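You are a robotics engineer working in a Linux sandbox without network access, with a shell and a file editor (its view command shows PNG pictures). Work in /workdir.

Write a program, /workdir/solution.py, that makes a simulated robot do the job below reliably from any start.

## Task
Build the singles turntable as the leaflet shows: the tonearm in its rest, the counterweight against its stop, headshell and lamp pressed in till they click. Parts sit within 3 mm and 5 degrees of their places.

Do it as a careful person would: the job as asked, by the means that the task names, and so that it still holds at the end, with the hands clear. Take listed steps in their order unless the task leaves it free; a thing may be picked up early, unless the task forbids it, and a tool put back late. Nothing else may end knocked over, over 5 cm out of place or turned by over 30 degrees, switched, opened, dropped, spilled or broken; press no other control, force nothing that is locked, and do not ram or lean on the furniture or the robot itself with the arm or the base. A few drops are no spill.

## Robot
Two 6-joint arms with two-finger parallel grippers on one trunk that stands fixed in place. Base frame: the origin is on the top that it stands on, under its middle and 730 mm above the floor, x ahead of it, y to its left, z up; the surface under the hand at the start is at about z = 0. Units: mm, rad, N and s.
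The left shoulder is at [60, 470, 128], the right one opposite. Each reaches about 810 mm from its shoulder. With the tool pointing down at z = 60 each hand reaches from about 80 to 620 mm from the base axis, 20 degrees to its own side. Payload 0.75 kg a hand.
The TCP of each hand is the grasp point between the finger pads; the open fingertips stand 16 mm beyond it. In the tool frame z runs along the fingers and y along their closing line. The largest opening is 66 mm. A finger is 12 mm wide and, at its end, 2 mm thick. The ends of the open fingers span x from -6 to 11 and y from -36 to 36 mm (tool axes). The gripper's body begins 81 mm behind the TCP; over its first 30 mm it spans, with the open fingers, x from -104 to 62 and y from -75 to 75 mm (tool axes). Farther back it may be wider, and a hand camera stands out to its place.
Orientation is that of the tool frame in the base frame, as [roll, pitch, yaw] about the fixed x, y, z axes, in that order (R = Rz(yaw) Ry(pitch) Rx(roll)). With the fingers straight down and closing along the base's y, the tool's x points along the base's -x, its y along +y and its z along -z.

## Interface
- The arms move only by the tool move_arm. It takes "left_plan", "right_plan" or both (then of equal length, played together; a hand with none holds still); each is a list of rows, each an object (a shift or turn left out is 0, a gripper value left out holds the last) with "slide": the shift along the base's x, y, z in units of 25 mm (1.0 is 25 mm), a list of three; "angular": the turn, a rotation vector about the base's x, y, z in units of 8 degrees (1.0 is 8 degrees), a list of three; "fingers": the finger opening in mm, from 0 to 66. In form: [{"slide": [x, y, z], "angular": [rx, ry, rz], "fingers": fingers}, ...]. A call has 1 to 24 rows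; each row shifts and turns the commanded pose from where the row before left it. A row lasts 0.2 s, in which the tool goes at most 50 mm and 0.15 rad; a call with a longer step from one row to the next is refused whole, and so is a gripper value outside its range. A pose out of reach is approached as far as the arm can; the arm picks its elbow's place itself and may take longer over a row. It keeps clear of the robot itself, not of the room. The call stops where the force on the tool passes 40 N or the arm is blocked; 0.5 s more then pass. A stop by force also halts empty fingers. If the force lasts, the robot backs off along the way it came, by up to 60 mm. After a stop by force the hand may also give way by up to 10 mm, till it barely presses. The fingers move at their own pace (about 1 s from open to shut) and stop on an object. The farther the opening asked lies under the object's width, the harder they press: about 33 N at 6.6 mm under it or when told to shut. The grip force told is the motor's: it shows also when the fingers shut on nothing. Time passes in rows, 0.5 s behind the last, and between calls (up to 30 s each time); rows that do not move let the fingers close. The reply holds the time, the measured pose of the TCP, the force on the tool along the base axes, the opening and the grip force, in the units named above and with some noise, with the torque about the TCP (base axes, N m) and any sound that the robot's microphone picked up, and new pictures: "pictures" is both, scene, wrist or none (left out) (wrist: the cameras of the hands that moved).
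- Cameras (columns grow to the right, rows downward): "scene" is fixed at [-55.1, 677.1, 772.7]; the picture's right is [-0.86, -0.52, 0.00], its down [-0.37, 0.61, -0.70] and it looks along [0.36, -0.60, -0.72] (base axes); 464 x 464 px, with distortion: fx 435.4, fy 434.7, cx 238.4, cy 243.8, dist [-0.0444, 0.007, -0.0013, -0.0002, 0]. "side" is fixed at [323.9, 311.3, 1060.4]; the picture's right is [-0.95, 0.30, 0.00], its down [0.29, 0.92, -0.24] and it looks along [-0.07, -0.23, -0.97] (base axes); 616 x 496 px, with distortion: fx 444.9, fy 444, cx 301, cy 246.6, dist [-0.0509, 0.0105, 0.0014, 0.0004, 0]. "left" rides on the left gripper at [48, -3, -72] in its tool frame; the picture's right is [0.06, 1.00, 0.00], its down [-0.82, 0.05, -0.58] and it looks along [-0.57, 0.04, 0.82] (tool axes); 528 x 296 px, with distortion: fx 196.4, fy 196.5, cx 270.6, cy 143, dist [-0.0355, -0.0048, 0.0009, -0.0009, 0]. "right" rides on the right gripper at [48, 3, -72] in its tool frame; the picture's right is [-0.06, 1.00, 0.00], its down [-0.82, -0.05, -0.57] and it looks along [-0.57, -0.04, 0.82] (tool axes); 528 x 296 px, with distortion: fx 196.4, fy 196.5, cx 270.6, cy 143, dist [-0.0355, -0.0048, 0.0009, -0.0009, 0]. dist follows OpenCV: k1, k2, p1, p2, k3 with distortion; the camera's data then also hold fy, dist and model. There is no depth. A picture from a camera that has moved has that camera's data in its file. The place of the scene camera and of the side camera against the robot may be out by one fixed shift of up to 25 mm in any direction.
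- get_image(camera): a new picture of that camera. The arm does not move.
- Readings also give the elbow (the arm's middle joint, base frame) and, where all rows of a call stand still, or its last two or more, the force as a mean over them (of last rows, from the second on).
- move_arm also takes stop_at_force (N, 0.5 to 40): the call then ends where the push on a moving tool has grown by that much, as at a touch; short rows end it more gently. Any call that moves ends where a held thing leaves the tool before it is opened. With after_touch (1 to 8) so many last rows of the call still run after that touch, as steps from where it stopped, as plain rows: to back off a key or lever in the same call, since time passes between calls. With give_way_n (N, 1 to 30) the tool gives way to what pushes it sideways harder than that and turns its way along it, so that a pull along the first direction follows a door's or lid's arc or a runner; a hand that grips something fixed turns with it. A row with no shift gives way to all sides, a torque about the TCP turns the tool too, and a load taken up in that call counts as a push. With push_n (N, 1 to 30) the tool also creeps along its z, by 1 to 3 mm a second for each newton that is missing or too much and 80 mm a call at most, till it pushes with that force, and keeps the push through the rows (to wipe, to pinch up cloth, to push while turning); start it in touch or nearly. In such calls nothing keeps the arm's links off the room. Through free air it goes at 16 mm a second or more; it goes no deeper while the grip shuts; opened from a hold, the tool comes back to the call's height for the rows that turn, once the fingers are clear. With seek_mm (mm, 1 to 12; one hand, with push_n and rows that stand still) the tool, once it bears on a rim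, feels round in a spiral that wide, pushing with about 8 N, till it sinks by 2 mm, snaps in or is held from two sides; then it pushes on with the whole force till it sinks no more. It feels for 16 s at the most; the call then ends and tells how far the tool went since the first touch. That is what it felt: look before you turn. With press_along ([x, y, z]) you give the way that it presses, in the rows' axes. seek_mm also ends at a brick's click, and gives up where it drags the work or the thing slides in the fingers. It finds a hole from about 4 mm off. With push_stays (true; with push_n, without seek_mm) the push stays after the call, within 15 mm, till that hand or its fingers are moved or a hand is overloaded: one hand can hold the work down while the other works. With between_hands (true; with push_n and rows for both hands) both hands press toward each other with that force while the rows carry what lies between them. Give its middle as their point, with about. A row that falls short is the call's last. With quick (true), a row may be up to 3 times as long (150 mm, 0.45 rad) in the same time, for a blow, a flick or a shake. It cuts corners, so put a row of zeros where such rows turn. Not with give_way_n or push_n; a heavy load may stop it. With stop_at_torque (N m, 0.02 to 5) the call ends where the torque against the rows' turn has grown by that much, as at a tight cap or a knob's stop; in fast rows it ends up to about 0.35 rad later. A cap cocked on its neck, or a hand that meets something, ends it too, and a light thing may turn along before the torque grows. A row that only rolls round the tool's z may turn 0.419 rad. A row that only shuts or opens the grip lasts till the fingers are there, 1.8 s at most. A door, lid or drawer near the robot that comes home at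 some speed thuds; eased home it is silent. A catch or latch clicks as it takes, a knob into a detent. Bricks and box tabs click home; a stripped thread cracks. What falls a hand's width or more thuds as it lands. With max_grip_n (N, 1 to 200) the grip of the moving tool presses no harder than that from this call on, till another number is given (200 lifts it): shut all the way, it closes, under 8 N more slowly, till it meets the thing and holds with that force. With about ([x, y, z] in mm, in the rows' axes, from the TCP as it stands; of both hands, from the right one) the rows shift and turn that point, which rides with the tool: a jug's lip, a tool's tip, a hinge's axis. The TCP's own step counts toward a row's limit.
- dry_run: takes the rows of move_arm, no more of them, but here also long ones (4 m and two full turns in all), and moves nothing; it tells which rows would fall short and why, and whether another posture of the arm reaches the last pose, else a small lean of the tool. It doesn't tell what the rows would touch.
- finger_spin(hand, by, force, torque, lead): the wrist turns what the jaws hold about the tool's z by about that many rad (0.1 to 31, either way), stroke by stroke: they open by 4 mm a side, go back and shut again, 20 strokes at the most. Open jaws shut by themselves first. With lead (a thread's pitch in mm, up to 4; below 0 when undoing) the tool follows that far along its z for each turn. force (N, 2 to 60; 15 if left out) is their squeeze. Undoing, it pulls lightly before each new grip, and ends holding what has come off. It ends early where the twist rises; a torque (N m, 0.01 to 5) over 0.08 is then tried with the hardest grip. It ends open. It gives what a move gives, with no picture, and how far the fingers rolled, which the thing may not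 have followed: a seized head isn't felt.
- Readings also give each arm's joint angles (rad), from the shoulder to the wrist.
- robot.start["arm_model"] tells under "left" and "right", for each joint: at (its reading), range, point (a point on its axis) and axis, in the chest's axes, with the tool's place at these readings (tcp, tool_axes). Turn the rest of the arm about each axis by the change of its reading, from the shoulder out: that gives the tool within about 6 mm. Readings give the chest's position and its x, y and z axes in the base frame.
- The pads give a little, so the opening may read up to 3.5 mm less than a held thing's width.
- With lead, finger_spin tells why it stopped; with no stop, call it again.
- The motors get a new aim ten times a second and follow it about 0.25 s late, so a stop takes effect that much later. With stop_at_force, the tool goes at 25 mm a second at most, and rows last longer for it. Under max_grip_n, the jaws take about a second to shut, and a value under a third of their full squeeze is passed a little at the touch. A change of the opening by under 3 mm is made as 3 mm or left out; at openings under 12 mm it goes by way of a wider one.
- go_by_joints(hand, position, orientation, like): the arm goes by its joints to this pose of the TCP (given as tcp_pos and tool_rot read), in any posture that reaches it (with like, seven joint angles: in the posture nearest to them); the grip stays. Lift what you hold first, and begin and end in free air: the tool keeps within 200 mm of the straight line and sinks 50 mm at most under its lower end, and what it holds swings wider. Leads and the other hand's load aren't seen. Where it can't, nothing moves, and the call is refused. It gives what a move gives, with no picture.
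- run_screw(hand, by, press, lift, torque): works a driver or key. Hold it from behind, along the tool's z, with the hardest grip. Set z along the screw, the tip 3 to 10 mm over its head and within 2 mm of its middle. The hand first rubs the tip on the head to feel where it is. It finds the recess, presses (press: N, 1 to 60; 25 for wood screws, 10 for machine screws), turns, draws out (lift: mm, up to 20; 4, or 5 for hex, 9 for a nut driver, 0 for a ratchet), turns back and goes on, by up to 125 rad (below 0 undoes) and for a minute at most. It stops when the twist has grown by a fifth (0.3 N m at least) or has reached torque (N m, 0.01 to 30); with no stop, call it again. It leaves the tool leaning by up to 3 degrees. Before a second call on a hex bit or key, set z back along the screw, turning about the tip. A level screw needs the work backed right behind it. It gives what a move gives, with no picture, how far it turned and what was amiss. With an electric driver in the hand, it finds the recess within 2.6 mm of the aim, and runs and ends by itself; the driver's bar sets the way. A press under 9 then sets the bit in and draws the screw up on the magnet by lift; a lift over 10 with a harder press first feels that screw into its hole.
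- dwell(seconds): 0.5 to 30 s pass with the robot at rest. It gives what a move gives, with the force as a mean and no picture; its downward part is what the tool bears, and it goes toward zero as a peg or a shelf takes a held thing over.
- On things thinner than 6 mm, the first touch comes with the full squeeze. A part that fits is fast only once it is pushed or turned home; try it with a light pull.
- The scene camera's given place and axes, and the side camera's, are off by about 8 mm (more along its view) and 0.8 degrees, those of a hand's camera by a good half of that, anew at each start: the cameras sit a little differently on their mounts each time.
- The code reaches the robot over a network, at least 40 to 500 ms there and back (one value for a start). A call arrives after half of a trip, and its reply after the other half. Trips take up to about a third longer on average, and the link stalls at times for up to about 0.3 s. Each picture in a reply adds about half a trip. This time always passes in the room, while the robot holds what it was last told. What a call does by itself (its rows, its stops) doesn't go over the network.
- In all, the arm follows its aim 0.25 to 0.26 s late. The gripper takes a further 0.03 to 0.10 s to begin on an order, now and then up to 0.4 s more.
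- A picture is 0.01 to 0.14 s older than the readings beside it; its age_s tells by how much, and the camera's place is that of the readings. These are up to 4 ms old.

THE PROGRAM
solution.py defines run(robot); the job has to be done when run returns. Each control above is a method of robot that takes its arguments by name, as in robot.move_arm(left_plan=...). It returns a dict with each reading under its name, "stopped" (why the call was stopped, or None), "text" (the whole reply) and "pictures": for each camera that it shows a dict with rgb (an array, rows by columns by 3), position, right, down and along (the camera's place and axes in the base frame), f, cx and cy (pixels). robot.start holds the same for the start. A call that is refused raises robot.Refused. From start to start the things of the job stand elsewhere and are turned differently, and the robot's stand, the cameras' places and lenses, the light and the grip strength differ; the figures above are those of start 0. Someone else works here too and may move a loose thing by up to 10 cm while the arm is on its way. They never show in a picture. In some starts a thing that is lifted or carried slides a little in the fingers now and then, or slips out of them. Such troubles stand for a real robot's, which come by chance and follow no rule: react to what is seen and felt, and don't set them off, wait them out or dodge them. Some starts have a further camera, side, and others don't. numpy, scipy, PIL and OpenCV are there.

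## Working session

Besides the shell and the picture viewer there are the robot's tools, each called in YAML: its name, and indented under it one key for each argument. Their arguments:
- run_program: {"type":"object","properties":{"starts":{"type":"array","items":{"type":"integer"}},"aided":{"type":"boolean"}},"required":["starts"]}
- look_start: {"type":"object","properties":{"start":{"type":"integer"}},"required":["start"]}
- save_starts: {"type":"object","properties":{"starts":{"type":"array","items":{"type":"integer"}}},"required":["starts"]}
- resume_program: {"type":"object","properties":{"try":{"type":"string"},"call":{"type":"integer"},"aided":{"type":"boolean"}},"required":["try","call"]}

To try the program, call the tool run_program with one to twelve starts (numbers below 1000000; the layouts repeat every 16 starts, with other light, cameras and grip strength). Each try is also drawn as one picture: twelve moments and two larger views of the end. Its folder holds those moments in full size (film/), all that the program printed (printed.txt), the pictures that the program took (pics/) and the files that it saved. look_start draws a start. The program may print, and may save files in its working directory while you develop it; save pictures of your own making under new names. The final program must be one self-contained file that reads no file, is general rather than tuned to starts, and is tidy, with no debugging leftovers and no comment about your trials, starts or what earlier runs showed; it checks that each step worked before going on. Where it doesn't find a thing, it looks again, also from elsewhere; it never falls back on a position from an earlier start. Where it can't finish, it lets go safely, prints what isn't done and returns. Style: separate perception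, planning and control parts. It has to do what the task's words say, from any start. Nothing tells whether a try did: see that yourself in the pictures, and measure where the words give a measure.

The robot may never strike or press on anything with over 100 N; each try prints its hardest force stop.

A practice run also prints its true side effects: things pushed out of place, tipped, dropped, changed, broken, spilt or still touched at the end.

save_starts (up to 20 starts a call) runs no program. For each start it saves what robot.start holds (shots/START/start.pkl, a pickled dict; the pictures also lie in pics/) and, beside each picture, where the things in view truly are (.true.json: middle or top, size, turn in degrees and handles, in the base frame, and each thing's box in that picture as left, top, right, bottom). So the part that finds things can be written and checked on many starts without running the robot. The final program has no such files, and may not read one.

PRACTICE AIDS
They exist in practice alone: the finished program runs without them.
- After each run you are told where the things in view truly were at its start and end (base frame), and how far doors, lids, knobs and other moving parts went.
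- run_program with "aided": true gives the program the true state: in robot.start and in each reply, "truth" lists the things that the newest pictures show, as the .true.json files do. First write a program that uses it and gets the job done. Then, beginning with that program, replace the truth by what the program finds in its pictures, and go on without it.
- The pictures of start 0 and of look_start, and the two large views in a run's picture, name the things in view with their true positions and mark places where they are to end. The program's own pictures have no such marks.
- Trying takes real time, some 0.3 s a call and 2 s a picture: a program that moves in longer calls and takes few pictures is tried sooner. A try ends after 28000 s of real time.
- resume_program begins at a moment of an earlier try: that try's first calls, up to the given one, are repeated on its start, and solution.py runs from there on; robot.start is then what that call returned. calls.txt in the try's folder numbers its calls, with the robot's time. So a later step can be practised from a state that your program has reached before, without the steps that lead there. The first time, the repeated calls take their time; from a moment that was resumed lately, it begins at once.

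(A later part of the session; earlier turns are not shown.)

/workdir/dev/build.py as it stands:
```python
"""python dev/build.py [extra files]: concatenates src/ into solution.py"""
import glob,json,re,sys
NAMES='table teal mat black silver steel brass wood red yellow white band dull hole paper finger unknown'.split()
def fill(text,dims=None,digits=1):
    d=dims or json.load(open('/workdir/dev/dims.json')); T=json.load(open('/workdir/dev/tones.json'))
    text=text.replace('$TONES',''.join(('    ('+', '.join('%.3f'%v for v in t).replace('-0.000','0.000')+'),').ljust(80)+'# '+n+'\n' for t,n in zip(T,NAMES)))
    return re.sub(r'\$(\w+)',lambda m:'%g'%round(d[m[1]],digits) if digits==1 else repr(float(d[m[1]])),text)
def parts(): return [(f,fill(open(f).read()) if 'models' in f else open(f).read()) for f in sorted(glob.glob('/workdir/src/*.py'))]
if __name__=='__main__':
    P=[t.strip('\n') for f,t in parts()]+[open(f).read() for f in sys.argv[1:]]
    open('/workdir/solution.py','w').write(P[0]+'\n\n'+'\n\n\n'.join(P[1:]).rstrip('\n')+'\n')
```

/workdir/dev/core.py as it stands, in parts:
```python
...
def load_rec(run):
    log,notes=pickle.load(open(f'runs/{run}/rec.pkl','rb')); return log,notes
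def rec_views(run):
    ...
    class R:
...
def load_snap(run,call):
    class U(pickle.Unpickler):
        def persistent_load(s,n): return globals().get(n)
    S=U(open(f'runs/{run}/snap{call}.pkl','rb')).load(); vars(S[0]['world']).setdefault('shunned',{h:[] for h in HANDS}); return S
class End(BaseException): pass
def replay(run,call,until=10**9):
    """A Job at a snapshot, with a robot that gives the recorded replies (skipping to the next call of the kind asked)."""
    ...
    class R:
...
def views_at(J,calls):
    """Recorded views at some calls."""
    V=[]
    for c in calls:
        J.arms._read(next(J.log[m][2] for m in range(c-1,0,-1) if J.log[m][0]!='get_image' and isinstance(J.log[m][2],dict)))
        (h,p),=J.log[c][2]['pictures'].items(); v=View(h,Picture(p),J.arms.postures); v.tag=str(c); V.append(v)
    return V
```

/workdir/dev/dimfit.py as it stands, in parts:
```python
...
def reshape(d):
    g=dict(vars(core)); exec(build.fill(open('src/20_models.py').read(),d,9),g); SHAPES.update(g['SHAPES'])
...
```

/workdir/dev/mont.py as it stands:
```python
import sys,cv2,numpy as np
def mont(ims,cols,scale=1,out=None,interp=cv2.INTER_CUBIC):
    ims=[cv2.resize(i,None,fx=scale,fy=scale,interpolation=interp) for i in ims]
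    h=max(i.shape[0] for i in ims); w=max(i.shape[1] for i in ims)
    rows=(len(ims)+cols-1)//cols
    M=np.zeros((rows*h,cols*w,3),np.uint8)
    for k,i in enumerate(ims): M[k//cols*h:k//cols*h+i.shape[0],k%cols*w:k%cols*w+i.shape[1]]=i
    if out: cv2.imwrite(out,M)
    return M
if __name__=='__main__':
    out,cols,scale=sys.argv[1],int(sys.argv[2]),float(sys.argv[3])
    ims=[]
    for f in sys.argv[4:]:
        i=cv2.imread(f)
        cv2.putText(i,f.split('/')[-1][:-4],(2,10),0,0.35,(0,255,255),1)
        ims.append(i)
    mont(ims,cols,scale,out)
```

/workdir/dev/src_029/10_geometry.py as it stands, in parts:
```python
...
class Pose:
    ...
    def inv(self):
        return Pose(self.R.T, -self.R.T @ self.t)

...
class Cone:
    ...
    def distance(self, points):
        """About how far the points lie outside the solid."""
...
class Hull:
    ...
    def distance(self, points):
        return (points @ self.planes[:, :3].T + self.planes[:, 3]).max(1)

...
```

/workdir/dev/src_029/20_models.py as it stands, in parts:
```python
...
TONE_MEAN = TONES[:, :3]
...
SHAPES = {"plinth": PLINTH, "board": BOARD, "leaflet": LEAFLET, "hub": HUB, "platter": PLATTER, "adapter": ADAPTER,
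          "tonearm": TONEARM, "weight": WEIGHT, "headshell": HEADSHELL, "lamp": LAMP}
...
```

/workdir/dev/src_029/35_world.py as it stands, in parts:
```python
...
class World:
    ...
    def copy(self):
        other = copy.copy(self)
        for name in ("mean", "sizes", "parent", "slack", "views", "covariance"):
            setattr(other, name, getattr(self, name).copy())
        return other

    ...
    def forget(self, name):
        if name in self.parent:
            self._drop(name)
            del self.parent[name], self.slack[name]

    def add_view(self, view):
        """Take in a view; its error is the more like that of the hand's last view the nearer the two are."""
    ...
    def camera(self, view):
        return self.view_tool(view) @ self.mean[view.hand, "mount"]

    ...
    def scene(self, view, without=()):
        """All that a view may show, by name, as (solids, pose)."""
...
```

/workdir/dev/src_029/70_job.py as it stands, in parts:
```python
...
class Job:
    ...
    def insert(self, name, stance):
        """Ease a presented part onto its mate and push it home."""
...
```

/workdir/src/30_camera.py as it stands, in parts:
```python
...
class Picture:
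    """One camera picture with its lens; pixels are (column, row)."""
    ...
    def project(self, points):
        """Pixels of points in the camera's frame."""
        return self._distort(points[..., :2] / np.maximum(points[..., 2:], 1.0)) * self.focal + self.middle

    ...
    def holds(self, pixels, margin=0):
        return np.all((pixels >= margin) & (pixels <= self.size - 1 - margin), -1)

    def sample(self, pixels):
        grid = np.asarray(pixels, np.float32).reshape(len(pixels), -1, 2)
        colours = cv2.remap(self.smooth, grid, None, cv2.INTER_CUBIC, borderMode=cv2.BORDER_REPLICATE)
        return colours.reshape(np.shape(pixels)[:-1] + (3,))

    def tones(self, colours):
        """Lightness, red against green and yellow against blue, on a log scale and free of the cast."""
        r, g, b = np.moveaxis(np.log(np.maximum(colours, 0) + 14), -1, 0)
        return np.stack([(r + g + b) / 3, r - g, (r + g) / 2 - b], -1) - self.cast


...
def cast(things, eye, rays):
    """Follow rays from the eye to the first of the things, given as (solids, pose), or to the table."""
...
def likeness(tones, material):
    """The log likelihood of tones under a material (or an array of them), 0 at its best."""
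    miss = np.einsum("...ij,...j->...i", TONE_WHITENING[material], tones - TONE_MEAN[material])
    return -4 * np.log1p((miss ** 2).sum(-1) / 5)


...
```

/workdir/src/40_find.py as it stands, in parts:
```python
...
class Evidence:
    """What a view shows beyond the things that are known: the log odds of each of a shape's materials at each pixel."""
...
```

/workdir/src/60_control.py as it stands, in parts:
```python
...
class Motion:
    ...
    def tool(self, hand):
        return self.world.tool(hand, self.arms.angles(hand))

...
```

```bash
cd /workdir && sed -n 28,52p src/40_find.py; cat dev/core.py; grep -n "Blocked" src/*.py; W=150 dev/m.sh 032_start1002 435 910 | grep -E "sight|UNABLE|locate|>>" | head -60
```

```text
        tones, near = self.picture.tones(self.picture.smooth), np.ones((5, 5), np.uint8)
        murky = (cv2.dilate(material, near) != cv2.erode(material, near)) | (material >= PAPER)

        def chance(kind):
            return np.exp(likeness(tones, kind) + TONE_PEAK[kind])

        otherwise = np.exp(self._expected(tones, material)) + 0.04 * sum(map(chance, range(UNKNOWN + 1)))
        most = np.where(murky & (not in_mid_air), 0, np.inf)
        self.odds = {kind: np.minimum(np.log(chance(kind) / otherwise + 0.1), most).astype(np.float32)
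                     for kind in {solid.material for solid in shape.solids} - set(NONDESCRIPT)}

    @staticmethod
    def _expected(tones, material):
        """The log likelihood of each pixel if it shows what is known; large surfaces are held to their own shade."""
        broad = np.vstack([likeness(*rows) for rows in zip(np.array_split(tones, 6), np.array_split(material, 6))])
        expected = broad + TONE_PEAK[material]
        for surface in (TABLE, WOOD, TEAL, MAT):
            own = material == surface
            weights = own * np.exp(broad / 3)
            for _ in range(2):
                sums = cv2.boxFilter(np.dstack([tones * weights[..., None], weights]), -1, (31, 31))
                shade = (sums[..., :3] + 0.02 * TONE_MEAN[surface]) / (sums[..., 3:] + 0.02)
                miss = (tones - shade) @ TONE_WHITENING[surface].T
                miss[..., 0] *= np.where(miss[..., 0] < 0, 0.7, 2.0)
                local = -4 * np.log1p((miss ** 2).sum(-1) / 5)
import pickle,glob,sys,os,json,time
sys.path.insert(0,'/workdir/dev')
import build
from mont import mont
for _f,_t in build.parts(): exec(compile(_t,_f,'exec'))
np.set_printoptions(precision=2,suppress=True,linewidth=200)
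def toolpose(r,h): return Pose(Rotation.from_euler('xyz',r[h+'_tool_rot']).as_matrix(),r[h+'_tcp_pos'])
TRUE={'spoked platter':'platter','spindle hub':'hub','tonearm':'tonearm','centre adapter':'adapter','counterweight':'weight','headshell':'headshell','stylus lamp':'lamp','turntable plinth':'plinth','parts board':'board','turntable leaflet':'leaflet'}
def truth(start):
    out={}
    for f in glob.glob(f'/workdir/shots/{start%16}/pics/*.true.json'):
        for t in json.load(open(f))['things']: out[TRUE[t['name']]]=t
    return out
def draw(pic,things,cam,scale=2,crop=None,label=''):
    e=Edges(pic,things,cam,range(len(things)),3,2.5)
    im=cv2.resize(pic.smooth[:,:,::-1].astype(np.uint8),None,fx=scale,fy=scale,interpolation=cv2.INTER_CUBIC)
    for i,u in enumerate(e.pixel):
        cv2.circle(im,tuple(np.round((u+.5)*scale-.5).astype(int)),1 if scale>1.9 else 0,(255,0,255) if e.sides[i,0]!=e.sides[i,1] else (255,120,0),-1)
    if crop is not None:
        x,y,w,h=crop; x=int(np.clip(x-w/2,0,pic.size[0]-w)*scale); y=int(np.clip(y-h/2,0,pic.size[1]-h)*scale); im=im[y:y+int(h*scale),x:x+int(w*scale)].copy()
    cv2.putText(im,label,(2,12),0,0.45,(0,255,255))
    return im
def load_views(run,start):
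    st=pickle.load(open(f'shots/{start%16}/start.pkl','rb')); L=pickle.load(open(f'runs/{run}/log.pkl','rb'))
    K={h:Linkage(st['arm_model'][h],Pose(np.array(st['chest axes']).T,st['chest position'])) for h in HANDS}
    V=[]; M={h:[] for h in HANDS}
    for tag,r in L:
        for h in HANDS:
            if h in r['pictures']:
                pic=Picture(r['pictures'][h]); M[h].append(toolpose(r,h).inv@pic.told)
                v=View(h,pic,{g:Posture(K[g].solve(toolpose(r,g),K[g].angles(r[g+'_joint angles'])),r[g+'_finger_gap']) for g in HANDS}); v.tag=tag; V.append(v)
    return World(K,{h:(M[h][0] if M[h] else Pose()) for h in HANDS}),V
def show(W,views,out='pics/m.png',cols=3,scale=1,name=None,size=(130,110)):
    ims=[]
    for v in views:
        C=W.camera(v); crop=None if name is None else (*v.picture.project(C.inv(W.pose(name,v)(SHAPES[name].centre))),*size)
        ims.append(draw(v.picture,list(W.scene(v).values()),C,scale,crop,getattr(v,'tag','')[:22]))
    return mont(ims,cols,1,out) if out else ims
def load_rec(run):
    log,notes=pickle.load(open(f'runs/{run}/rec.pkl','rb')); return log,notes
def rec_views(run):
    log,_=load_rec(run); st=log[0][2]
    class R:
        start=st; Refused=ValueError
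        def go_by_joints(**k): raise ValueError
    A=Arms(R); M={h:A.told[h].inv@Picture(st['pictures'][h]).told for h in HANDS}; V=[]
    for i,(n,k,r) in enumerate(log[1:],1):
        if isinstance(r,tuple): continue
        if 'left_tcp_pos' in r: A._read(r)
        for h in HANDS:
            if h in r.get('pictures',{}): v=View(h,Picture(r['pictures'][h]),A.postures); v.tag=str(i); v.call=i; V.append(v)
    return World(A.linkages,M),V
def load_snap(run,call):
    class U(pickle.Unpickler):
        def persistent_load(s,n): return globals().get(n)
    S=U(open(f'runs/{run}/snap{call}.pkl','rb')).load(); vars(S[0]['world']).setdefault('shunned',{h:[] for h in HANDS}); return S
class End(BaseException): pass
def replay(run,call,until=10**9):
    """A Job at a snapshot, with a robot that gives the recorded replies (skipping to the next call of the kind asked)."""
    S,extra=load_snap(run,call); log,_=load_rec(run)
    class R:
        Refused=ValueError; i=call
        def __getattr__(s,n):
            def g(**k):
                if n=='get_image':
                    j=next(j for j in range(R.i+1,len(log)) if log[j][0]==n)
                    for m in range(R.i+1,j):
                        if isinstance(log[m][2],dict): J.arms._read(log[m][2])
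                    R.i=j
                elif log[R.i+1][0]!='get_image': R.i+=1
                else: return J.arms.reply
                if R.i>until: raise End
                return log[R.i][2]
            return g
    J=Job.__new__(Job); vars(J).update(S); J.arms.robot=R(); J.R=R; J.log=log
    return J,extra
def views_at(J,calls):
    """Recorded views at some calls."""
    V=[]
    for c in calls:
        J.arms._read(next(J.log[m][2] for m in range(c-1,0,-1) if J.log[m][0]!='get_image' and isinstance(J.log[m][2],dict)))
        (h,p),=J.log[c][2]['pictures'].items(); v=View(h,Picture(p),J.arms.postures); v.tag=str(c); V.append(v)
    return V
src/50_plan.py:9:class Blocked(Unable):
src/50_plan.py:323:            raise Blocked("no clear way for the arm")
src/70_job.py:69:            with suppress(Blocked):
 435 UNABLE locate tonearm : the left arm has not got to where it was sent (it fell short)
 435 locate plinth
 441 =sight headshell [m16 s0.41/27 o2.5] [m-13 s0.09/21 o-2.3] [m-18 s0.35/32 o2.9]
 441 =sight plinth [m1097 s0.67/258 o1.1] [m1096 s0.66/257 o1.1] [m1096 s0.66/256 o1.1]
 441 =locate plinth [231.3 98.2 53.4] t0.2 t-e [-6.3 1.8 0.6] t0
 441 locate tonearm
 444 =sight weight [m-3 s0.37/23 o-2.3] [m-35 s0.85/6 o0.8] [m-36 s0.79/4 o0.8]
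 447 =sight weight [m-14 s0.19/27 o-2.3] [m-40 s0.00/0 o0.0] [m-40 s0.00/0 o0.0]
 447 =sight tonearm [m-1 s0.00/0 o0.0] [m-31 s0.52/3 o-0.2] [m-40 s0.00/0 o0.0]
 449 =sight headshell [m-20 s0.17/48 o-2.3]
 449 =sight weight [m-9 s0.19/26 o-2.3] [m-11 s0.31/24 o-2.2] [m-34 s0.25/34 o-2.2]
 451 =sight weight [m-8 s0.23/28 o-2.3]
 453 =sight headshell [m-35 s0.16/43 o-2.3]
 453 =sight weight [m-6 s0.31/27 o-2.3] [m-38 s0.85/5 o0.0] [m-40 s0.50/10 o-2.1]
 453 =sight tonearm [m-1 s0.48/6 o0.3] [m-7 s0.37/7 o-0.0] [m-39 s0.42/4 o1.1]
 457 =sight headshell [m-18 s0.23/44 o-2.3]
 457 =sight weight [m-5 s0.28/26 o-2.3] [m-40 s0.00/0 o0.0] [m-40 s0.01/1 o-2.3]
 459 =sight tonearm [m4 s0.43/8 o1.4] [m4 s0.27/10 o0.9] [m-32 s0.41/12 o1.0]
 463 =sight headshell [m-40 s0.28/19 o-1.9] [m-43 s0.35/30 o-1.8]
 463 =sight tonearm [m96 s0.30/90 o0.9] [m76 s0.39/75 o1.0] [m59 s0.20/105 o0.9]
 468 =sight tonearm [m246 s0.13/76 o0.9] [m237 s0.11/75 o1.0] [m191 s0.08/104 o0.8]
 473 =sight tonearm [m-1 s0.22/73 o0.3] [m-31 s0.22/68 o0.6] [m-33 s0.22/48 o0.4]
 483 =sight tonearm [m-14 s0.72/39 o0.9] [m-22 s0.61/30 o1.4] [m-24 s0.52/25 o1.3]
 485 =sight headshell [m-39 s0.79/4 o-1.0] [m-39 s0.78/4 o-0.7] [m-40 s0.35/8 o-1.1]
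 485 =sight weight [m-7 s0.26/28 o-2.3]
 489 =sight headshell [m-21 s0.22/38 o-2.3] [m-39 s0.16/21 o-2.3] [m-44 s0.19/13 o-2.3]
 489 =sight weight [m-7 s0.22/30 o-2.3]
 489 =sight tonearm [m6 s0.67/23 o-0.0] [m1 s0.48/36 o0.3] [m-1 s0.65/32 o0.3]
 491 =sight weight [m-5 s0.29/25 o-2.3]
 491 =sight headshell [m-1 s0.00/0 o-2.0] [m-12 s0.05/21 o-2.3] [m-40 s0.43/6 o-0.8]
 496 =sight weight [m-1 s0.43/28 o-2.3]
 496 =sight tonearm [m-11 s0.38/18 o2.2] [m-13 s0.44/18 o2.3] [m-15 s0.34/27 o1.3]
 505 =sight tonearm [m-15 s0.49/39 o0.8] [m-17 s0.45/10 o1.2] [m-22 s0.45/20 o0.7]
 512 =sight tonearm [m11 s0.50/14 o0.7] [m-17 s0.31/15 o0.4] [m-38 s0.82/1 o1.8]
 518 =sight tonearm [m-32 s0.24/11 o0.5] [m-34 s0.76/25 o-0.1] [m-36 s0.29/18 o0.3]
 521 =sight headshell [m-11 s0.24/44 o-2.3]
 526 =sight tonearm [m-43 s0.25/91 o0.2] [m-46 s0.15/125 o0.5] [m-53 s0.18/162 o0.3]
 532 =sight board [m-18 s0.27/18 o-2.1]
 535 =sight tonearm [m287 s0.08/195 o1.6] [m205 s0.04/217 o1.4] [m169 s0.09/161 o0.9]
 541 =sight tonearm [m36 s0.08/83 o0.6] [m-26 s0.17/134 o0.3] [m-40 s0.09/150 o0.2]
 546 =sight tonearm [m-37 s0.31/24 o0.4] [m-38 s0.31/24 o0.4] [m-39 s0.25/25 o0.4]
 548 =sight weight [m-5 s0.28/19 o-2.2] [m-9 s0.00/0 o-1.3]
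 555 =sight tonearm [m-13 s0.11/50 o0.4] [m-30 s0.32/70 o0.4] [m-41 s0.46/14 o-0.1]
 564 =sight tonearm [m95 s0.29/92 o0.8] [m69 s0.11/92 o0.7] [m49 s0.14/65 o0.5]
 567 =sight headshell [m-6 s0.15/16 o-0.3] [m-12 s0.22/23 o-0.0] [m-15 s0.08/26 o-2.0]
 569 =sight tonearm [m267 s0.10/241 o1.1] [m158 s0.09/262 o1.0] [m147 s0.09/214 o1.3]
 573 =sight tonearm [m345 s0.08/309 o1.3] [m324 s0.04/269 o1.2] [m317 s0.03/254 o1.3]
 578 =sight headshell [m-23 s0.14/42 o-2.3]
 578 =sight tonearm [m-3 s0.24/23 o0.1] [m-22 s0.21/28 o0.1] [m-22 s0.21/28 o0.1]
 585 =sight tonearm [m37 s0.49/16 o0.6] [m28 s0.16/18 o1.0] [m22 s0.17/35 o0.6]
 590 =sight tonearm [m316 s0.07/125 o1.4] [m253 s0.05/109 o1.3] [m226 s0.03/119 o1.3]
 595 =sight tonearm [m281 s0.04/159 o1.2] [m255 s0.02/174 o1.5] [m198 s0.05/174 o1.4]
 600 =sight tonearm [m231 s0.09/305 o0.9] [m212 s0.08/298 o0.9] [m153 s0.06/300 o0.9]
 609 =sight tonearm [m-7 s0.42/28 o-0.2] [m-34 s0.42/12 o0.5] [m-37 s0.40/17 o0.2]
 615 =sight tonearm [m3 s0.71/6 o0.9] [m-2 s0.57/10 o0.3] [m-37 s0.34/18 o-0.5]
 619 =sight headshell [m-6 s0.15/20 o-2.3] [m-12 s0.13/20 o-1.9] [m-43 s0.12/8 o-2.0]
 619 =sight tonearm [m-39 s0.87/1 o0.0] [m-40 s0.43/2 o-1.8] [m-41 s0.00/0 o-0.2]
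 627 =sight tonearm [m-7 s0.42/23 o0.0] [m-38 s0.17/35 o-1.6] [m-38 s0.17/35 o-1.6]
 634 =sight tonearm [m-1 s0.00/0 o0.4] [m-10 s0.53/9 o0.1] [m-18 s0.00/0 o0.4]
 639 =sight tonearm [m-31 s0.82/4 o0.5] [m-32 s0.65/9 o0.4] [m-33 s0.64/5 o0.8]
```

```bash
cd /workdir && W=150 dev/m.sh 032_start1002 0 910 | grep -E "sight lamp|UNABLE|locate|>>" | head -70; ls runs/032_start1002/*.pkl; sed -n 1,75p src/30_camera.py
```

```text
 25 =sight lamp [m-56 s0.21/91 o0.2] [m-56 s0.22/83 o-0.1] [m-56 s0.22/83 o-0.1]
 25 locate hub
 97 >> right hand out of reach, approached as far as the arm can: row 10 (row 10: the arm would meet the robot's body; short by 18.0 mm and 0.035 rad)
 98 UNABLE locate hub : the right arm has not got to where it was sent (it fell short)
 98 locate plinth
 105 =locate plinth [229.4 99.1 53.3] t0.0 t-e [-4.4 0.9 0.7] t0
 105 locate hub
 190 >> right hand out of reach, approached as far as the arm can: row 18 (row 18: the arm would meet the robot's body; short by 9.0 mm and 0.017 rad)
 191 UNABLE locate hub : the right arm has not got to where it was sent (it fell short)
 191 locate plinth
 199 =locate plinth [229.6 99. 53.3] t0.0 t-e [-4.6 1. 0.7] t0
 199 locate hub
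 287 =locate hub [235.6 139.1 62.3] t0.6 t-e [-5.6 0.9 -1.3] t0
 287 locate platter
 293 =locate platter [236.4 139. 65.8] t0.6 t-e [-5.4 1. 0.2] t0
 293 locate adapter
 297 =locate adapter [236.4 139.1 86.9] t2.0 t-e [-6.4 0.9 -0.9] t0
 297 locate tonearm
 434 >> left hand out of reach, approached as far as the arm can: row 3 (row 3: the arm would meet the robot's body; short by 25.0 mm and 0.087 rad)
 435 UNABLE locate tonearm : the left arm has not got to where it was sent (it fell short)
 435 locate plinth
 441 =locate plinth [231.3 98.2 53.4] t0.2 t-e [-6.3 1.8 0.6] t0
 441 locate tonearm
 639 UNABLE locate tonearm : the tonearm is nowhere to be seen
 639 locate plinth
 646 =locate plinth [229.8 98.1 53.3] t0.0 t-e [-4.8 1.9 0.7] t0
 646 locate tonearm
 667 =locate tonearm [262. -7.5 90.8] t1.6 t-e [-4. 2.5 0.2] t90
 667 locate weight
 724 =locate weight [332.1 -6.6 101. ] t88.5 t-e [-6.1 1.6 0. ] t90
 724 locate headshell
 740 =locate headshell [157.9 -7.1 97.6] t0.5 t-e [-3.9 1.1 -0.6] t90
 753 >> heard: pop
 765 >> heard: snap
 769 locate lamp
 776 =sight lamp [m-37 s0.07/78 o1.0] [m-43 s0.11/124 o0.8] [m-45 s0.07/58 o0.8]
 782 =sight lamp [m-34 s0.01/21 o1.1] [m-39 s0.01/26 o0.7] [m-40 s0.01/29 o0.8]
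 788 =sight lamp [m0 s0.32/63 o0.4] [m-4 s0.38/55 o0.1] [m-4 s0.38/55 o0.1]
 794 =sight lamp [m-38 s0.08/21 o1.1] [m-39 s0.02/22 o1.0] [m-42 s0.05/21 o0.5]
 801 =sight lamp [m-35 s0.25/29 o1.1] [m-35 s0.27/48 o0.7] [m-36 s0.30/29 o0.6]
 809 =sight lamp [m-4 s0.28/28 o-0.6] [m-11 s0.18/20 o-1.5] [m-11 s0.18/20 o-1.5]
 815 =sight lamp [m1 s0.48/33 o-0.2] [m0 s0.45/24 o-0.1] [m-4 s0.54/19 o-0.3]
 823 =sight lamp [m3 s0.51/32 o-0.2] [m3 s0.54/31 o0.2] [m-10 s0.40/35 o-0.2]
 829 UNABLE locate lamp : the right arm has not got to where it was sent (it lagged far behind)
 829 locate plinth
 834 =locate plinth [229.5 97.9 53.3] t0.0 t-e [-5.5 2.1 0.7] t0
 834 locate lamp
 839 =sight lamp [m-51 s0.06/105 o0.9] [m-65 s0.05/100 o0.5] [m-65 s0.05/100 o0.5]
 845 =sight lamp [m-40 s0.04/45 o0.9] [m-42 s0.02/36 o0.9] [m-42 s0.01/39 o0.7]
 851 =sight lamp [m-1 s0.28/70 o0.5] [m-6 s0.31/62 o0.2] [m-6 s0.31/62 o0.2]
 857 =sight lamp [m-39 s0.29/56 o0.6] [m-40 s0.28/55 o0.6] [m-41 s0.27/45 o0.6]
 864 =sight lamp [m-32 s0.30/18 o0.9] [m-40 s0.24/57 o0.6] [m-41 s0.18/46 o0.5]
 872 =sight lamp [m3 s0.55/19 o0.2] [m3 s0.72/11 o-0.4] [m3 s0.72/11 o-0.4]
 879 =sight lamp [m-10 s0.44/2 o1.4] [m-22 s0.21/3 o0.1] [m-36 s0.00/0 o0.0]
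 887 =sight lamp [m0 s0.51/6 o-1.2] [m-0 s0.45/5 o-1.2] [m-0 s0.24/12 o0.9]
 894 =sight lamp [m-21 s0.49/6 o-1.6] [m-24 s0.53/9 o0.3] [m-28 s0.28/4 o0.0]
 901 =sight lamp [m-18 s0.45/13 o1.4] [m-22 s0.78/4 o-0.5] [m-22 s0.78/4 o-0.5]
 907 =sight lamp [m3 s0.77/18 o1.0] [m-12 s0.67/17 o0.5] [m-14 s0.69/20 o0.9]
runs/032_start1002/rec.pkl
runs/032_start1002/snap1002.pkl
runs/032_start1002/snap1017.pkl
runs/032_start1002/snap1030.pkl
runs/032_start1002/snap1043.pkl
runs/032_start1002/snap1056.pkl
runs/032_start1002/snap1069.pkl
runs/032_start1002/snap1083.pkl
runs/032_start1002/snap191.pkl
runs/032_start1002/snap25.pkl
runs/032_start1002/snap287.pkl
runs/032_start1002/snap293.pkl
runs/032_start1002/snap297.pkl
runs/032_start1002/snap435.pkl
runs/032_start1002/snap639.pkl
runs/032_start1002/snap667.pkl
runs/032_start1002/snap724.pkl
runs/032_start1002/snap752.pkl
runs/032_start1002/snap769.pkl
runs/032_start1002/snap829.pkl
runs/032_start1002/snap925.pkl
runs/032_start1002/snap950.pkl
runs/032_start1002/snap976.pkl
runs/032_start1002/snap98.pkl
# ======================================================================================
# Perception
# ======================================================================================

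class Picture:
    """One camera picture with its lens; pixels are (column, row)."""

    def __init__(self, data):
        self.smooth = cv2.GaussianBlur(np.asarray(data["rgb"], np.float32), (0, 0), 0.6)
        self.size = np.array(self.smooth.shape[1::-1])
        self.focal = np.array([data["f"], data.get("fy", data["f"])], float)
        self.middle = np.array([data["cx"], data["cy"]], float)
        self.distortion = np.array(data.get("dist", np.zeros(5)), float)
        self.told = Pose(Rotation.from_matrix(np.c_[data["right"], data["down"], data["along"]]).as_matrix(),
                         data["position"])
        self.cast = np.zeros(3)

    def _distort(self, p):
        k1, k2, p1, p2, k3 = self.distortion
        x, y = p[..., 0], p[..., 1]
        r2 = np.minimum(x * x + y * y, 3.2)
        gain = 1 + r2 * (k1 + r2 * (k2 + r2 * k3))
        return np.stack([x * gain + 2 * p1 * x * y + p2 * (r2 + 2 * x * x),
                         y * gain + p1 * (r2 + 2 * y * y) + 2 * p2 * x * y], -1)

    def project(self, points):
        """Pixels of points in the camera's frame."""
        return self._distort(points[..., :2] / np.maximum(points[..., 2:], 1.0)) * self.focal + self.middle

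    def rays(self, pixels):
        """Unit rays in the camera's frame."""
        seen = (np.asarray(pixels, float) - self.middle) / self.focal
        p = seen.copy()
        for _ in range(8):
            p += seen - self._distort(p)
        return unit(np.concatenate([p, np.ones_like(p[..., :1])], -1))

    def holds(self, pixels, margin=0):
        return np.all((pixels >= margin) & (pixels <= self.size - 1 - margin), -1)

    def sample(self, pixels):
        grid = np.asarray(pixels, np.float32).reshape(len(pixels), -1, 2)
        colours = cv2.remap(self.smooth, grid, None, cv2.INTER_CUBIC, borderMode=cv2.BORDER_REPLICATE)
        return colours.reshape(np.shape(pixels)[:-1] + (3,))

    def tones(self, colours):
        """Lightness, red against green and yellow against blue, on a log scale and free of the cast."""
        r, g, b = np.moveaxis(np.log(np.maximum(colours, 0) + 14), -1, 0)
        return np.stack([(r + g + b) / 3, r - g, (r + g) / 2 - b], -1) - self.cast


@dataclass
class Hits:
    distance: np.ndarray
    owner: np.ndarray       # the index of the thing that a ray meets, -1 for the table
    material: np.ndarray
    normal: np.ndarray


def cast(things, eye, rays):
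    """Follow rays from the eye to the first of the things, given as (solids, pose), or to the table."""
    hits = Hits(np.where(rays[:, 2] < -0.02, -eye[2] / np.minimum(rays[:, 2], -0.02), 1e4), np.full(len(rays), -1),
                np.full(len(rays), TABLE), np.tile(Z, (len(rays), 1)))
    for index, (solids, pose) in enumerate(things):
        origin, local = pose.inv(eye), rays @ pose.R
        for solid in solids:
            offset = solid.centre - origin
            clear = offset @ offset - solid.reach ** 2
            near = np.flatnonzero(local @ offset > np.sqrt(clear)) if clear > 0 else np.arange(len(rays))
            if len(near):
                distance, normal = solid.hit(origin, local[near])
                first = distance < hits.distance[near]
                near = near[first]
                hits.distance[near], hits.owner[near], hits.material[near] = distance[first], index, solid.material
                hits.normal[near] = normal[first] @ pose.R.T
```

```bash
cd /workdir && export OMP_NUM_THREADS=1 OPENBLAS_NUM_THREADS=1 && sed -n 76,125p src/30_camera.py && cat > dev/w1.py <<'E'
import sys; sys.path.insert(0,'/workdir/dev')
from core import *
J,extra=replay('032_start1002',769)
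calls=[i for i in range(770,789) if J.log[i][0]=='get_image']
print(calls)
V=views_at(J,calls); W=J.world; W.forget('lamp'); ims=[]
for v in V[:6]:
    W.add_view(v); e=Evidence(W,v,SHAPES['lamp'],['lamp'])
    o=np.max(list(e.odds.values()),0)
    t=v.picture.tones(v.picture.smooth); l=likeness(t,TABLE)
    ims+=[v.picture.smooth[:,:,::-1].astype(np.uint8),cv2.cvtColor(np.clip(o*80+60,0,255).astype(np.uint8),cv2.COLOR_GRAY2BGR),cv2.cvtColor(np.clip(255+l*30,0,255).astype(np.uint8),cv2.COLOR_GRAY2BGR)]
mont(ims,3,0.8,'pics/m.png')
E
python dev/w1.py
```

```text
    return hits


def likeness(tones, material):
    """The log likelihood of tones under a material (or an array of them), 0 at its best."""
    miss = np.einsum("...ij,...j->...i", TONE_WHITENING[material], tones - TONE_MEAN[material])
    return -4 * np.log1p((miss ** 2).sum(-1) / 5)


def measure_cast(picture, things, camera):
    """Set the picture's exposure and colour cast from the large surfaces that it should show."""
    pixels = np.mgrid[4:picture.size[0]:9, 4:picture.size[1]:9].reshape(2, -1).T
    hits = cast(things, camera.t, picture.rays(pixels) @ camera.R.T)
    plain = np.isin(hits.material, (TABLE, TEAL, MAT, WOOD)) & (hits.distance < 3 * camera.t[2] + 150)
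    if plain.sum() > 30:
        picture.cast = np.zeros(3)
        miss = picture.tones(picture.sample(pixels[plain])) - TONE_MEAN[hits.material[plain]]
        estimate = np.median(miss, 0)
        for _ in range(5):
            weights = np.exp(-0.5 * (((miss - estimate) / (0.3, 0.08, 0.08)) ** 2).sum(1)) + 1e-9
            estimate = weights @ miss / weights.sum()
        picture.cast = np.clip(estimate, (-0.9, -0.25, -0.3), (0.9, 0.25, 0.3))


class Edges:
    """The visible edge points of some things, each with the edges in the picture that may belong to it."""

    CANDIDATES = 4

    def __init__(self, picture, things, camera, wanted, search, spacing=3.5):
        self.picture = picture
        self._collect(things, camera, wanted, spacing)
        if len(self.owner):
            self._keep_visible(things, camera)
        if len(self.owner):
            self._search(int(np.ceil(search)))

    def _select(self, keep):
        for name, value in vars(self).items():
            if isinstance(value, np.ndarray):
                setattr(self, name, value[keep])

    def _collect(self, things, camera, wanted, spacing):
        picture, rows = self.picture, [np.zeros((0, 19))]
        for index in wanted:
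            solids, pose = things[index]
            seen = camera.inv @ pose
            eye = seen.inv.t
            for number, solid in enumerate(solids):
                centre = seen(solid.centre)
[773, 776, 778, 780, 782, 784, 786, 788]
```

View /workdir/pics/m.png

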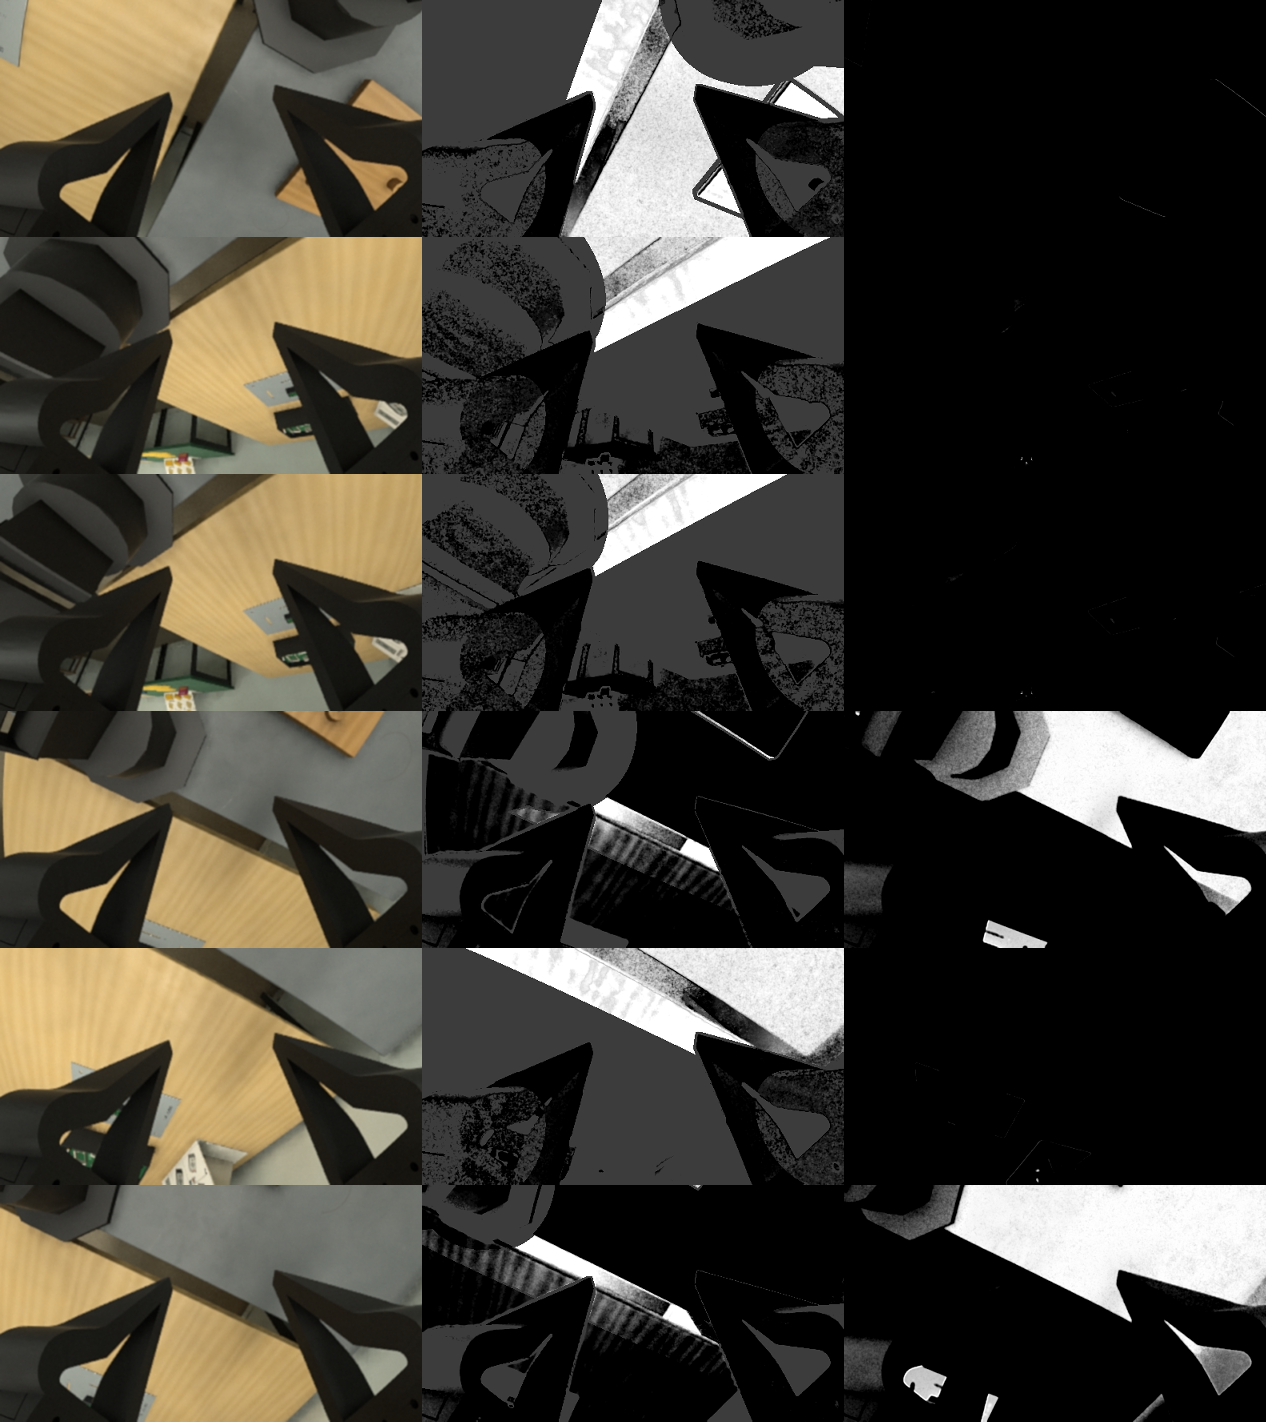

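```bash
cd /workdir && export OMP_NUM_THREADS=1 OPENBLAS_NUM_THREADS=1 && cat > dev/w2.py <<'E'
import sys; sys.path.insert(0,'/workdir/dev')
from core import *
J,extra=replay('032_start1002',769)
calls=[i for i in range(1,925) if J.log[i][0]=='get_image']
V=views_at(J,calls); W=J.world
xs=np.arange(800,-400,-2.); ys=np.arange(900,-900,-2.)
P=np.dstack(np.meshgrid(xs,ys,indexing='ij')+(np.zeros((len(xs),len(ys))),)) if isinstance(np.meshgrid(xs,ys),tuple) else None
best=np.full(P.shape[:2],1e9); img=np.zeros(P.shape,np.uint8)
for v in V:
    C=W.tool(v.hand,v.postures[v.hand].angles)@W.mean[v.hand,'mount']
    q=C.inv(P.reshape(-1,3)).reshape(P.shape); px=v.picture.project(q)
    ok=(q[...,2]>30)&v.picture.holds(px,3)&((px[...,1]<95)|((abs(px[...,0]-280)<50)&(px[...,1]<270)))&(np.linalg.norm(q[...,:2],axis=-1)<1.5*q[...,2])
    d=np.linalg.norm(P[...,:2]-C.t[:2],axis=-1)/C.t[2]
    ok&=d<best
    col=cv2.remap(v.picture.smooth,px.astype(np.float32),None,cv2.INTER_LINEAR)
    img[ok]=col[ok][:,::-1]; best[ok]=d[ok]
for x in range(-300,800,100): cv2.line(img,(0,(800-x)//2),(900,(800-x)//2),(0,255,255) if x==0 else (90,90,0),1)
for y in range(-800,900,100): cv2.line(img,((900-y)//2,0),((900-y)//2,600),(0,255,255) if y==0 else (90,90,0),1)
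cv2.imwrite('pics/m.png',img)
E
python dev/w2.py
```

```text
(no output)
```

View /workdir/pics/m.png

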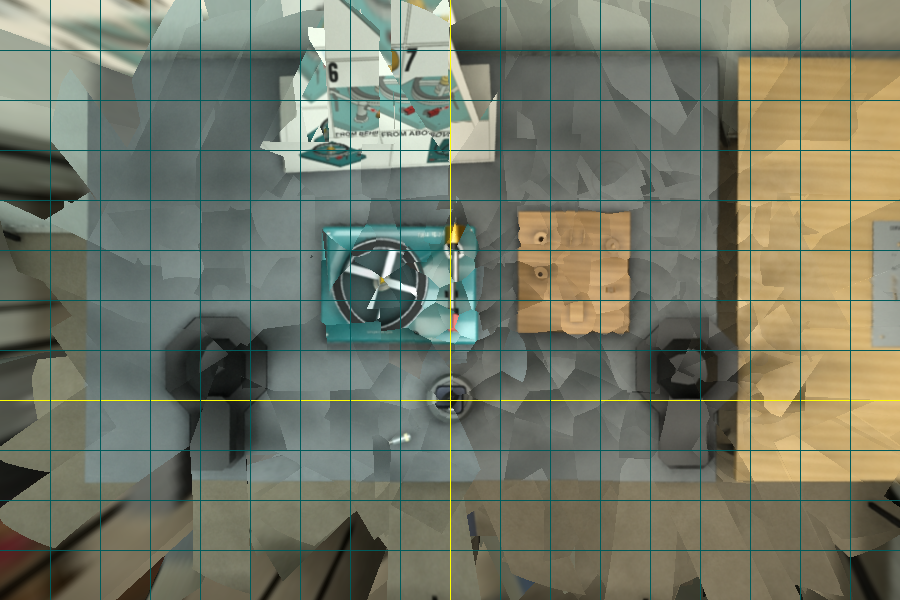

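```bash
cd /workdir && export OMP_NUM_THREADS=1 OPENBLAS_NUM_THREADS=1 && ls runs | awk -F_ '{print $1}' | uniq -c | tr '\n' ' '; ls runs/*/rec.pkl | wc -l; df -h /workdir | tail -1; cat > dev/w3.py <<'E'
import sys; sys.path.insert(0,'/workdir/dev')
from core import *
ims=[]
for run in sys.argv[1:]:
    W,V=rec_views(run)
    xs=np.arange(800,-400,-4.); ys=np.arange(900,-900,-4.)
    P=np.dstack(list(np.meshgrid(xs,ys,indexing='ij'))+[np.zeros((len(xs),len(ys)))])
    best=np.full(P.shape[:2],1e9); img=np.zeros(P.shape,np.uint8)
    class Q: pass
    st=load_rec(run)[0][0][2]
    for k in ('scene','side'):
        if k in st['pictures']: q=Q(); q.picture=Picture(st['pictures'][k]); q.hand=None; V.append(q)
    for v in V:
        C=v.picture.told
        q=C.inv(P.reshape(-1,3)).reshape(P.shape); px=v.picture.project(q)
        ok=(q[...,2]>30)&v.picture.holds(px,3)&(np.linalg.norm(q[...,:2],axis=-1)<1.5*q[...,2])
        if v.hand: ok&=((px[...,1]<95)|((abs(px[...,0]-280)<50)&(px[...,1]<270)&(v.postures[v.hand].gap>60)))
        d=np.linalg.norm(P[...,:2]-C.t[:2],axis=-1)/C.t[2]+(0 if v.hand else 1.2)
        ok&=d<best
        col=cv2.remap(v.picture.smooth,px.astype(np.float32),None,cv2.INTER_LINEAR)
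        img[ok]=col[ok][:,::-1]; best[ok]=d[ok]
    cv2.rectangle(img,((900-728)//4,(800-685)//4),((900+535)//4,(800+162)//4),(0,255,255),1)
    cv2.putText(img,run,(2,12),0,0.45,(0,255,255)); ims.append(img)
mont(ims,3,1,'pics/m.png')
E
python dev/w3.py $(ls -d runs/029_* | head -12 | xargs -n1 basename)
```

```text
      1 002       1 003       1 004       1 005       6 006       1 007       8 008       1 009       1 010       1 011       1 012       1 013       1 014       2 015       1 016       2 017       1 018       1 019       1 020      10 021      12 022      12 023      12 024       1 025       1 026       1 027      12 028      12 029      12 030       2 031       1 032 81
/dev/vda        252G   20G   62G  25% /
```

View /workdir/pics/m.png

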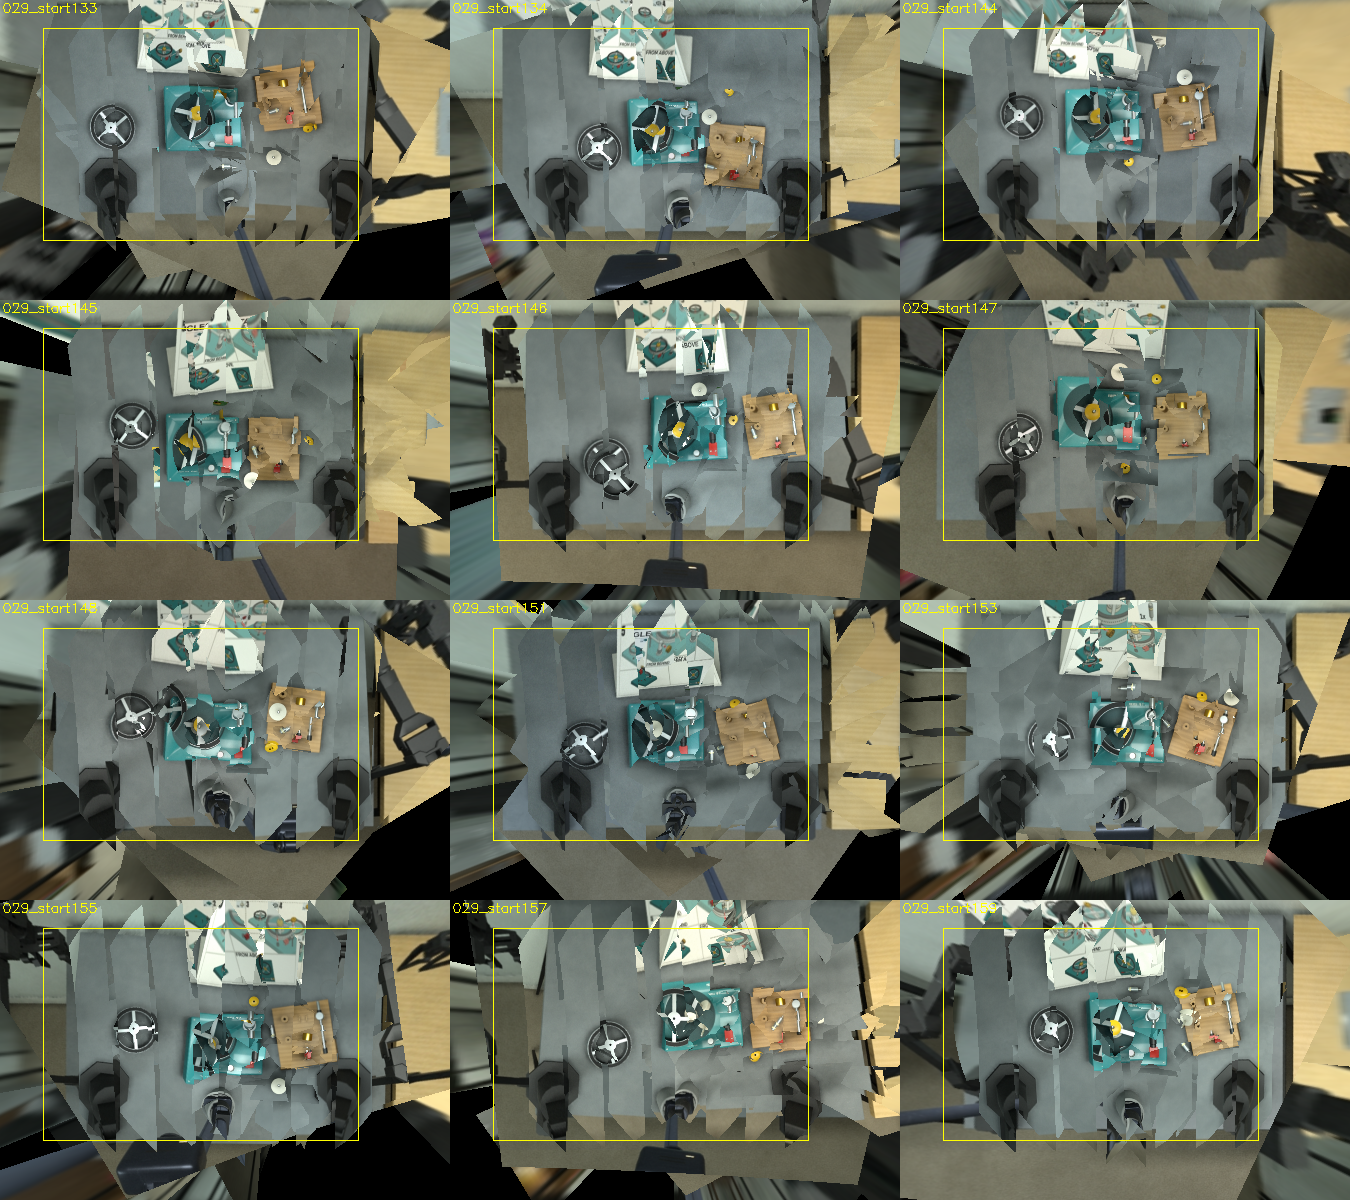

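```bash
cd /workdir && export OMP_NUM_THREADS=1 OPENBLAS_NUM_THREADS=1 && cat > dev/w4.py <<'E'
# cache of the tone misses of recorded pictures
import sys; sys.path.insert(0,'/workdir/dev')
from core import *
out={}
for run in sys.argv[1:]:
    snaps=sorted(int(f.split('snap')[1][:-4]) for f in glob.glob(f'runs/{run}/snap*.pkl'))
    _,V=rec_views(run); cur=None
    for v in V:
        c=max([s for s in snaps if s<=v.call] or [snaps[0]])
        if c!=cur: W=load_snap(run,c)[0]['world']; cur=c
        W2=W.copy(); W2.add_view(v); C=W2.camera(v); picture=v.picture; things=list(W2.scene(v).values())
        pixels = np.mgrid[4:picture.size[0]:9, 4:picture.size[1]:9].reshape(2, -1).T
        rays=picture.rays(pixels) @ C.R.T
        hits = cast(things, C.t, rays)
        plain = np.isin(hits.material, (TABLE, TEAL, MAT, WOOD)) & (hits.distance < 3 * C.t[2] + 150)
        if plain.sum()>30:
            miss = picture.tones(picture.sample(pixels[plain])) - TONE_MEAN[hits.material[plain]]
            out.setdefault((run,v.hand),[]).append((v.call,miss,(C.t+rays*hits.distance[:,None])[plain],hits.material[plain]))
pickle.dump(out,open('dev/casts.pkl','wb'))
E
time python dev/w4.py 032_start1002 $(ls -d runs/029_* runs/028_* | xargs -n1 basename)
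cat > dev/w5.py <<'E'
import pickle,numpy as np
D=pickle.load(open('dev/casts.pkl','rb'))
S=np.array((0.3,0.08,0.08)); L=np.array((0.9,0.25,0.3))
def sure(p): return np.all((p[:,:2]>(-55,-525))&(p[:,:2]<(680,550)),1)
def old(miss,p):
    e=np.median(miss,0)
    for _ in range(5):
        w=np.exp(-0.5*(((miss-e)/S)**2).sum(1))+1e-9; e=w@miss/w.sum()
    return np.clip(e,-L,L)
def a(miss,p):
    k=(abs(miss)<L+S).all(1); return old(miss[k] if k.sum()>15 else miss,p)
def b(miss,p):
    k=sure(p); return old(miss[k] if k.sum()>30 else miss,p)
def c(miss,p):
    w0=np.where(sure(p),1,0.1); e=np.zeros(3)
    for s in (2.5,2,1.5,1,1,1):
        w=w0*np.exp(-0.5*(((miss-e)/S/s)**2).sum(1))+1e-12; e=w@miss/w.sum()
    return np.clip(e,-L,L)
def d(miss,p):
    w0=np.where(sure(p),1,0.1); e=np.zeros(3)
    for s in (1.5,1.2,1,1,1,1):
        w=w0*np.exp(-0.5*(((miss-e)/S/s)**2).sum(1))+1e-12; e=w@miss/w.sum()
    return np.clip(e,-L,L)
base={k:np.median([old(m,p) for _,m,p,_ in v],0) for k,v in D.items()}
print(np.std(list(base.values()),0),np.abs(list(base.values())).max(0))
for f in (old,a,b,c,d):
    E=[];O=[];bad=[]
    for k,v in D.items():
        for call,m,p,_ in v:
            e=f(m,p); E.append(e-base[k]); O.append(e-old(m,p))
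            if abs(E[-1][1:]).max()>0.1: bad.append((k[0],call))
    E=np.array(E); O=np.array(O); ch=abs(E[:,1:]).max(1)
    print(f.__name__,len(E),'sd',E.std(0).round(3),'>0.06',(ch>0.06).sum(),'>0.1',(ch>0.1).sum(),'032:',sum(r.startswith('032') for r,_ in bad),'vs old',np.percentile(abs(O),[90,99],axis=0).round(3).tolist(),[x for x in bad if not x[0].startswith('032')][:8])
E
python dev/w5.py
```

```text
[0.10674825 0.02291734 0.03161978] [0.41338695 0.05797132 0.15371197]
old 3114 sd [0.095 0.031 0.036] >0.06 111 >0.1 107 032: 80 vs old [[0.0, 0.0, 0.0], [0.0, 0.0, 0.0]] [('028_start131', 98), ('028_start131', 104), ('028_start134', 185), ('028_start134', 336), ('028_start134', 439), ('028_start134', 591), ('028_start134', 634), ('028_start135', 251)]
a 3114 sd [0.082 0.013 0.021] >0.06 45 >0.1 43 032: 42 vs old [[0.0, 0.0, 0.0], [0.317, 0.177, 0.173]] [('029_start153', 258)]
b 3114 sd [0.085 0.019 0.019] >0.06 37 >0.1 33 032: 32 vs old [[0.023, 0.002, 0.004], [0.266, 0.178, 0.179]] [('028_start134', 185)]
c 3114 sd [0.081 0.014 0.018] >0.06 31 >0.1 30 032: 30 vs old [[0.026, 0.002, 0.003], [0.297, 0.179, 0.177]] []
d 3114 sd [0.079 0.01  0.015] >0.06 22 >0.1 20 032: 20 vs old [[0.025, 0.002, 0.004], [0.303, 0.179, 0.177]] []
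real	0m27.582s
user	0m22.715s
sys	0m2.122s
```

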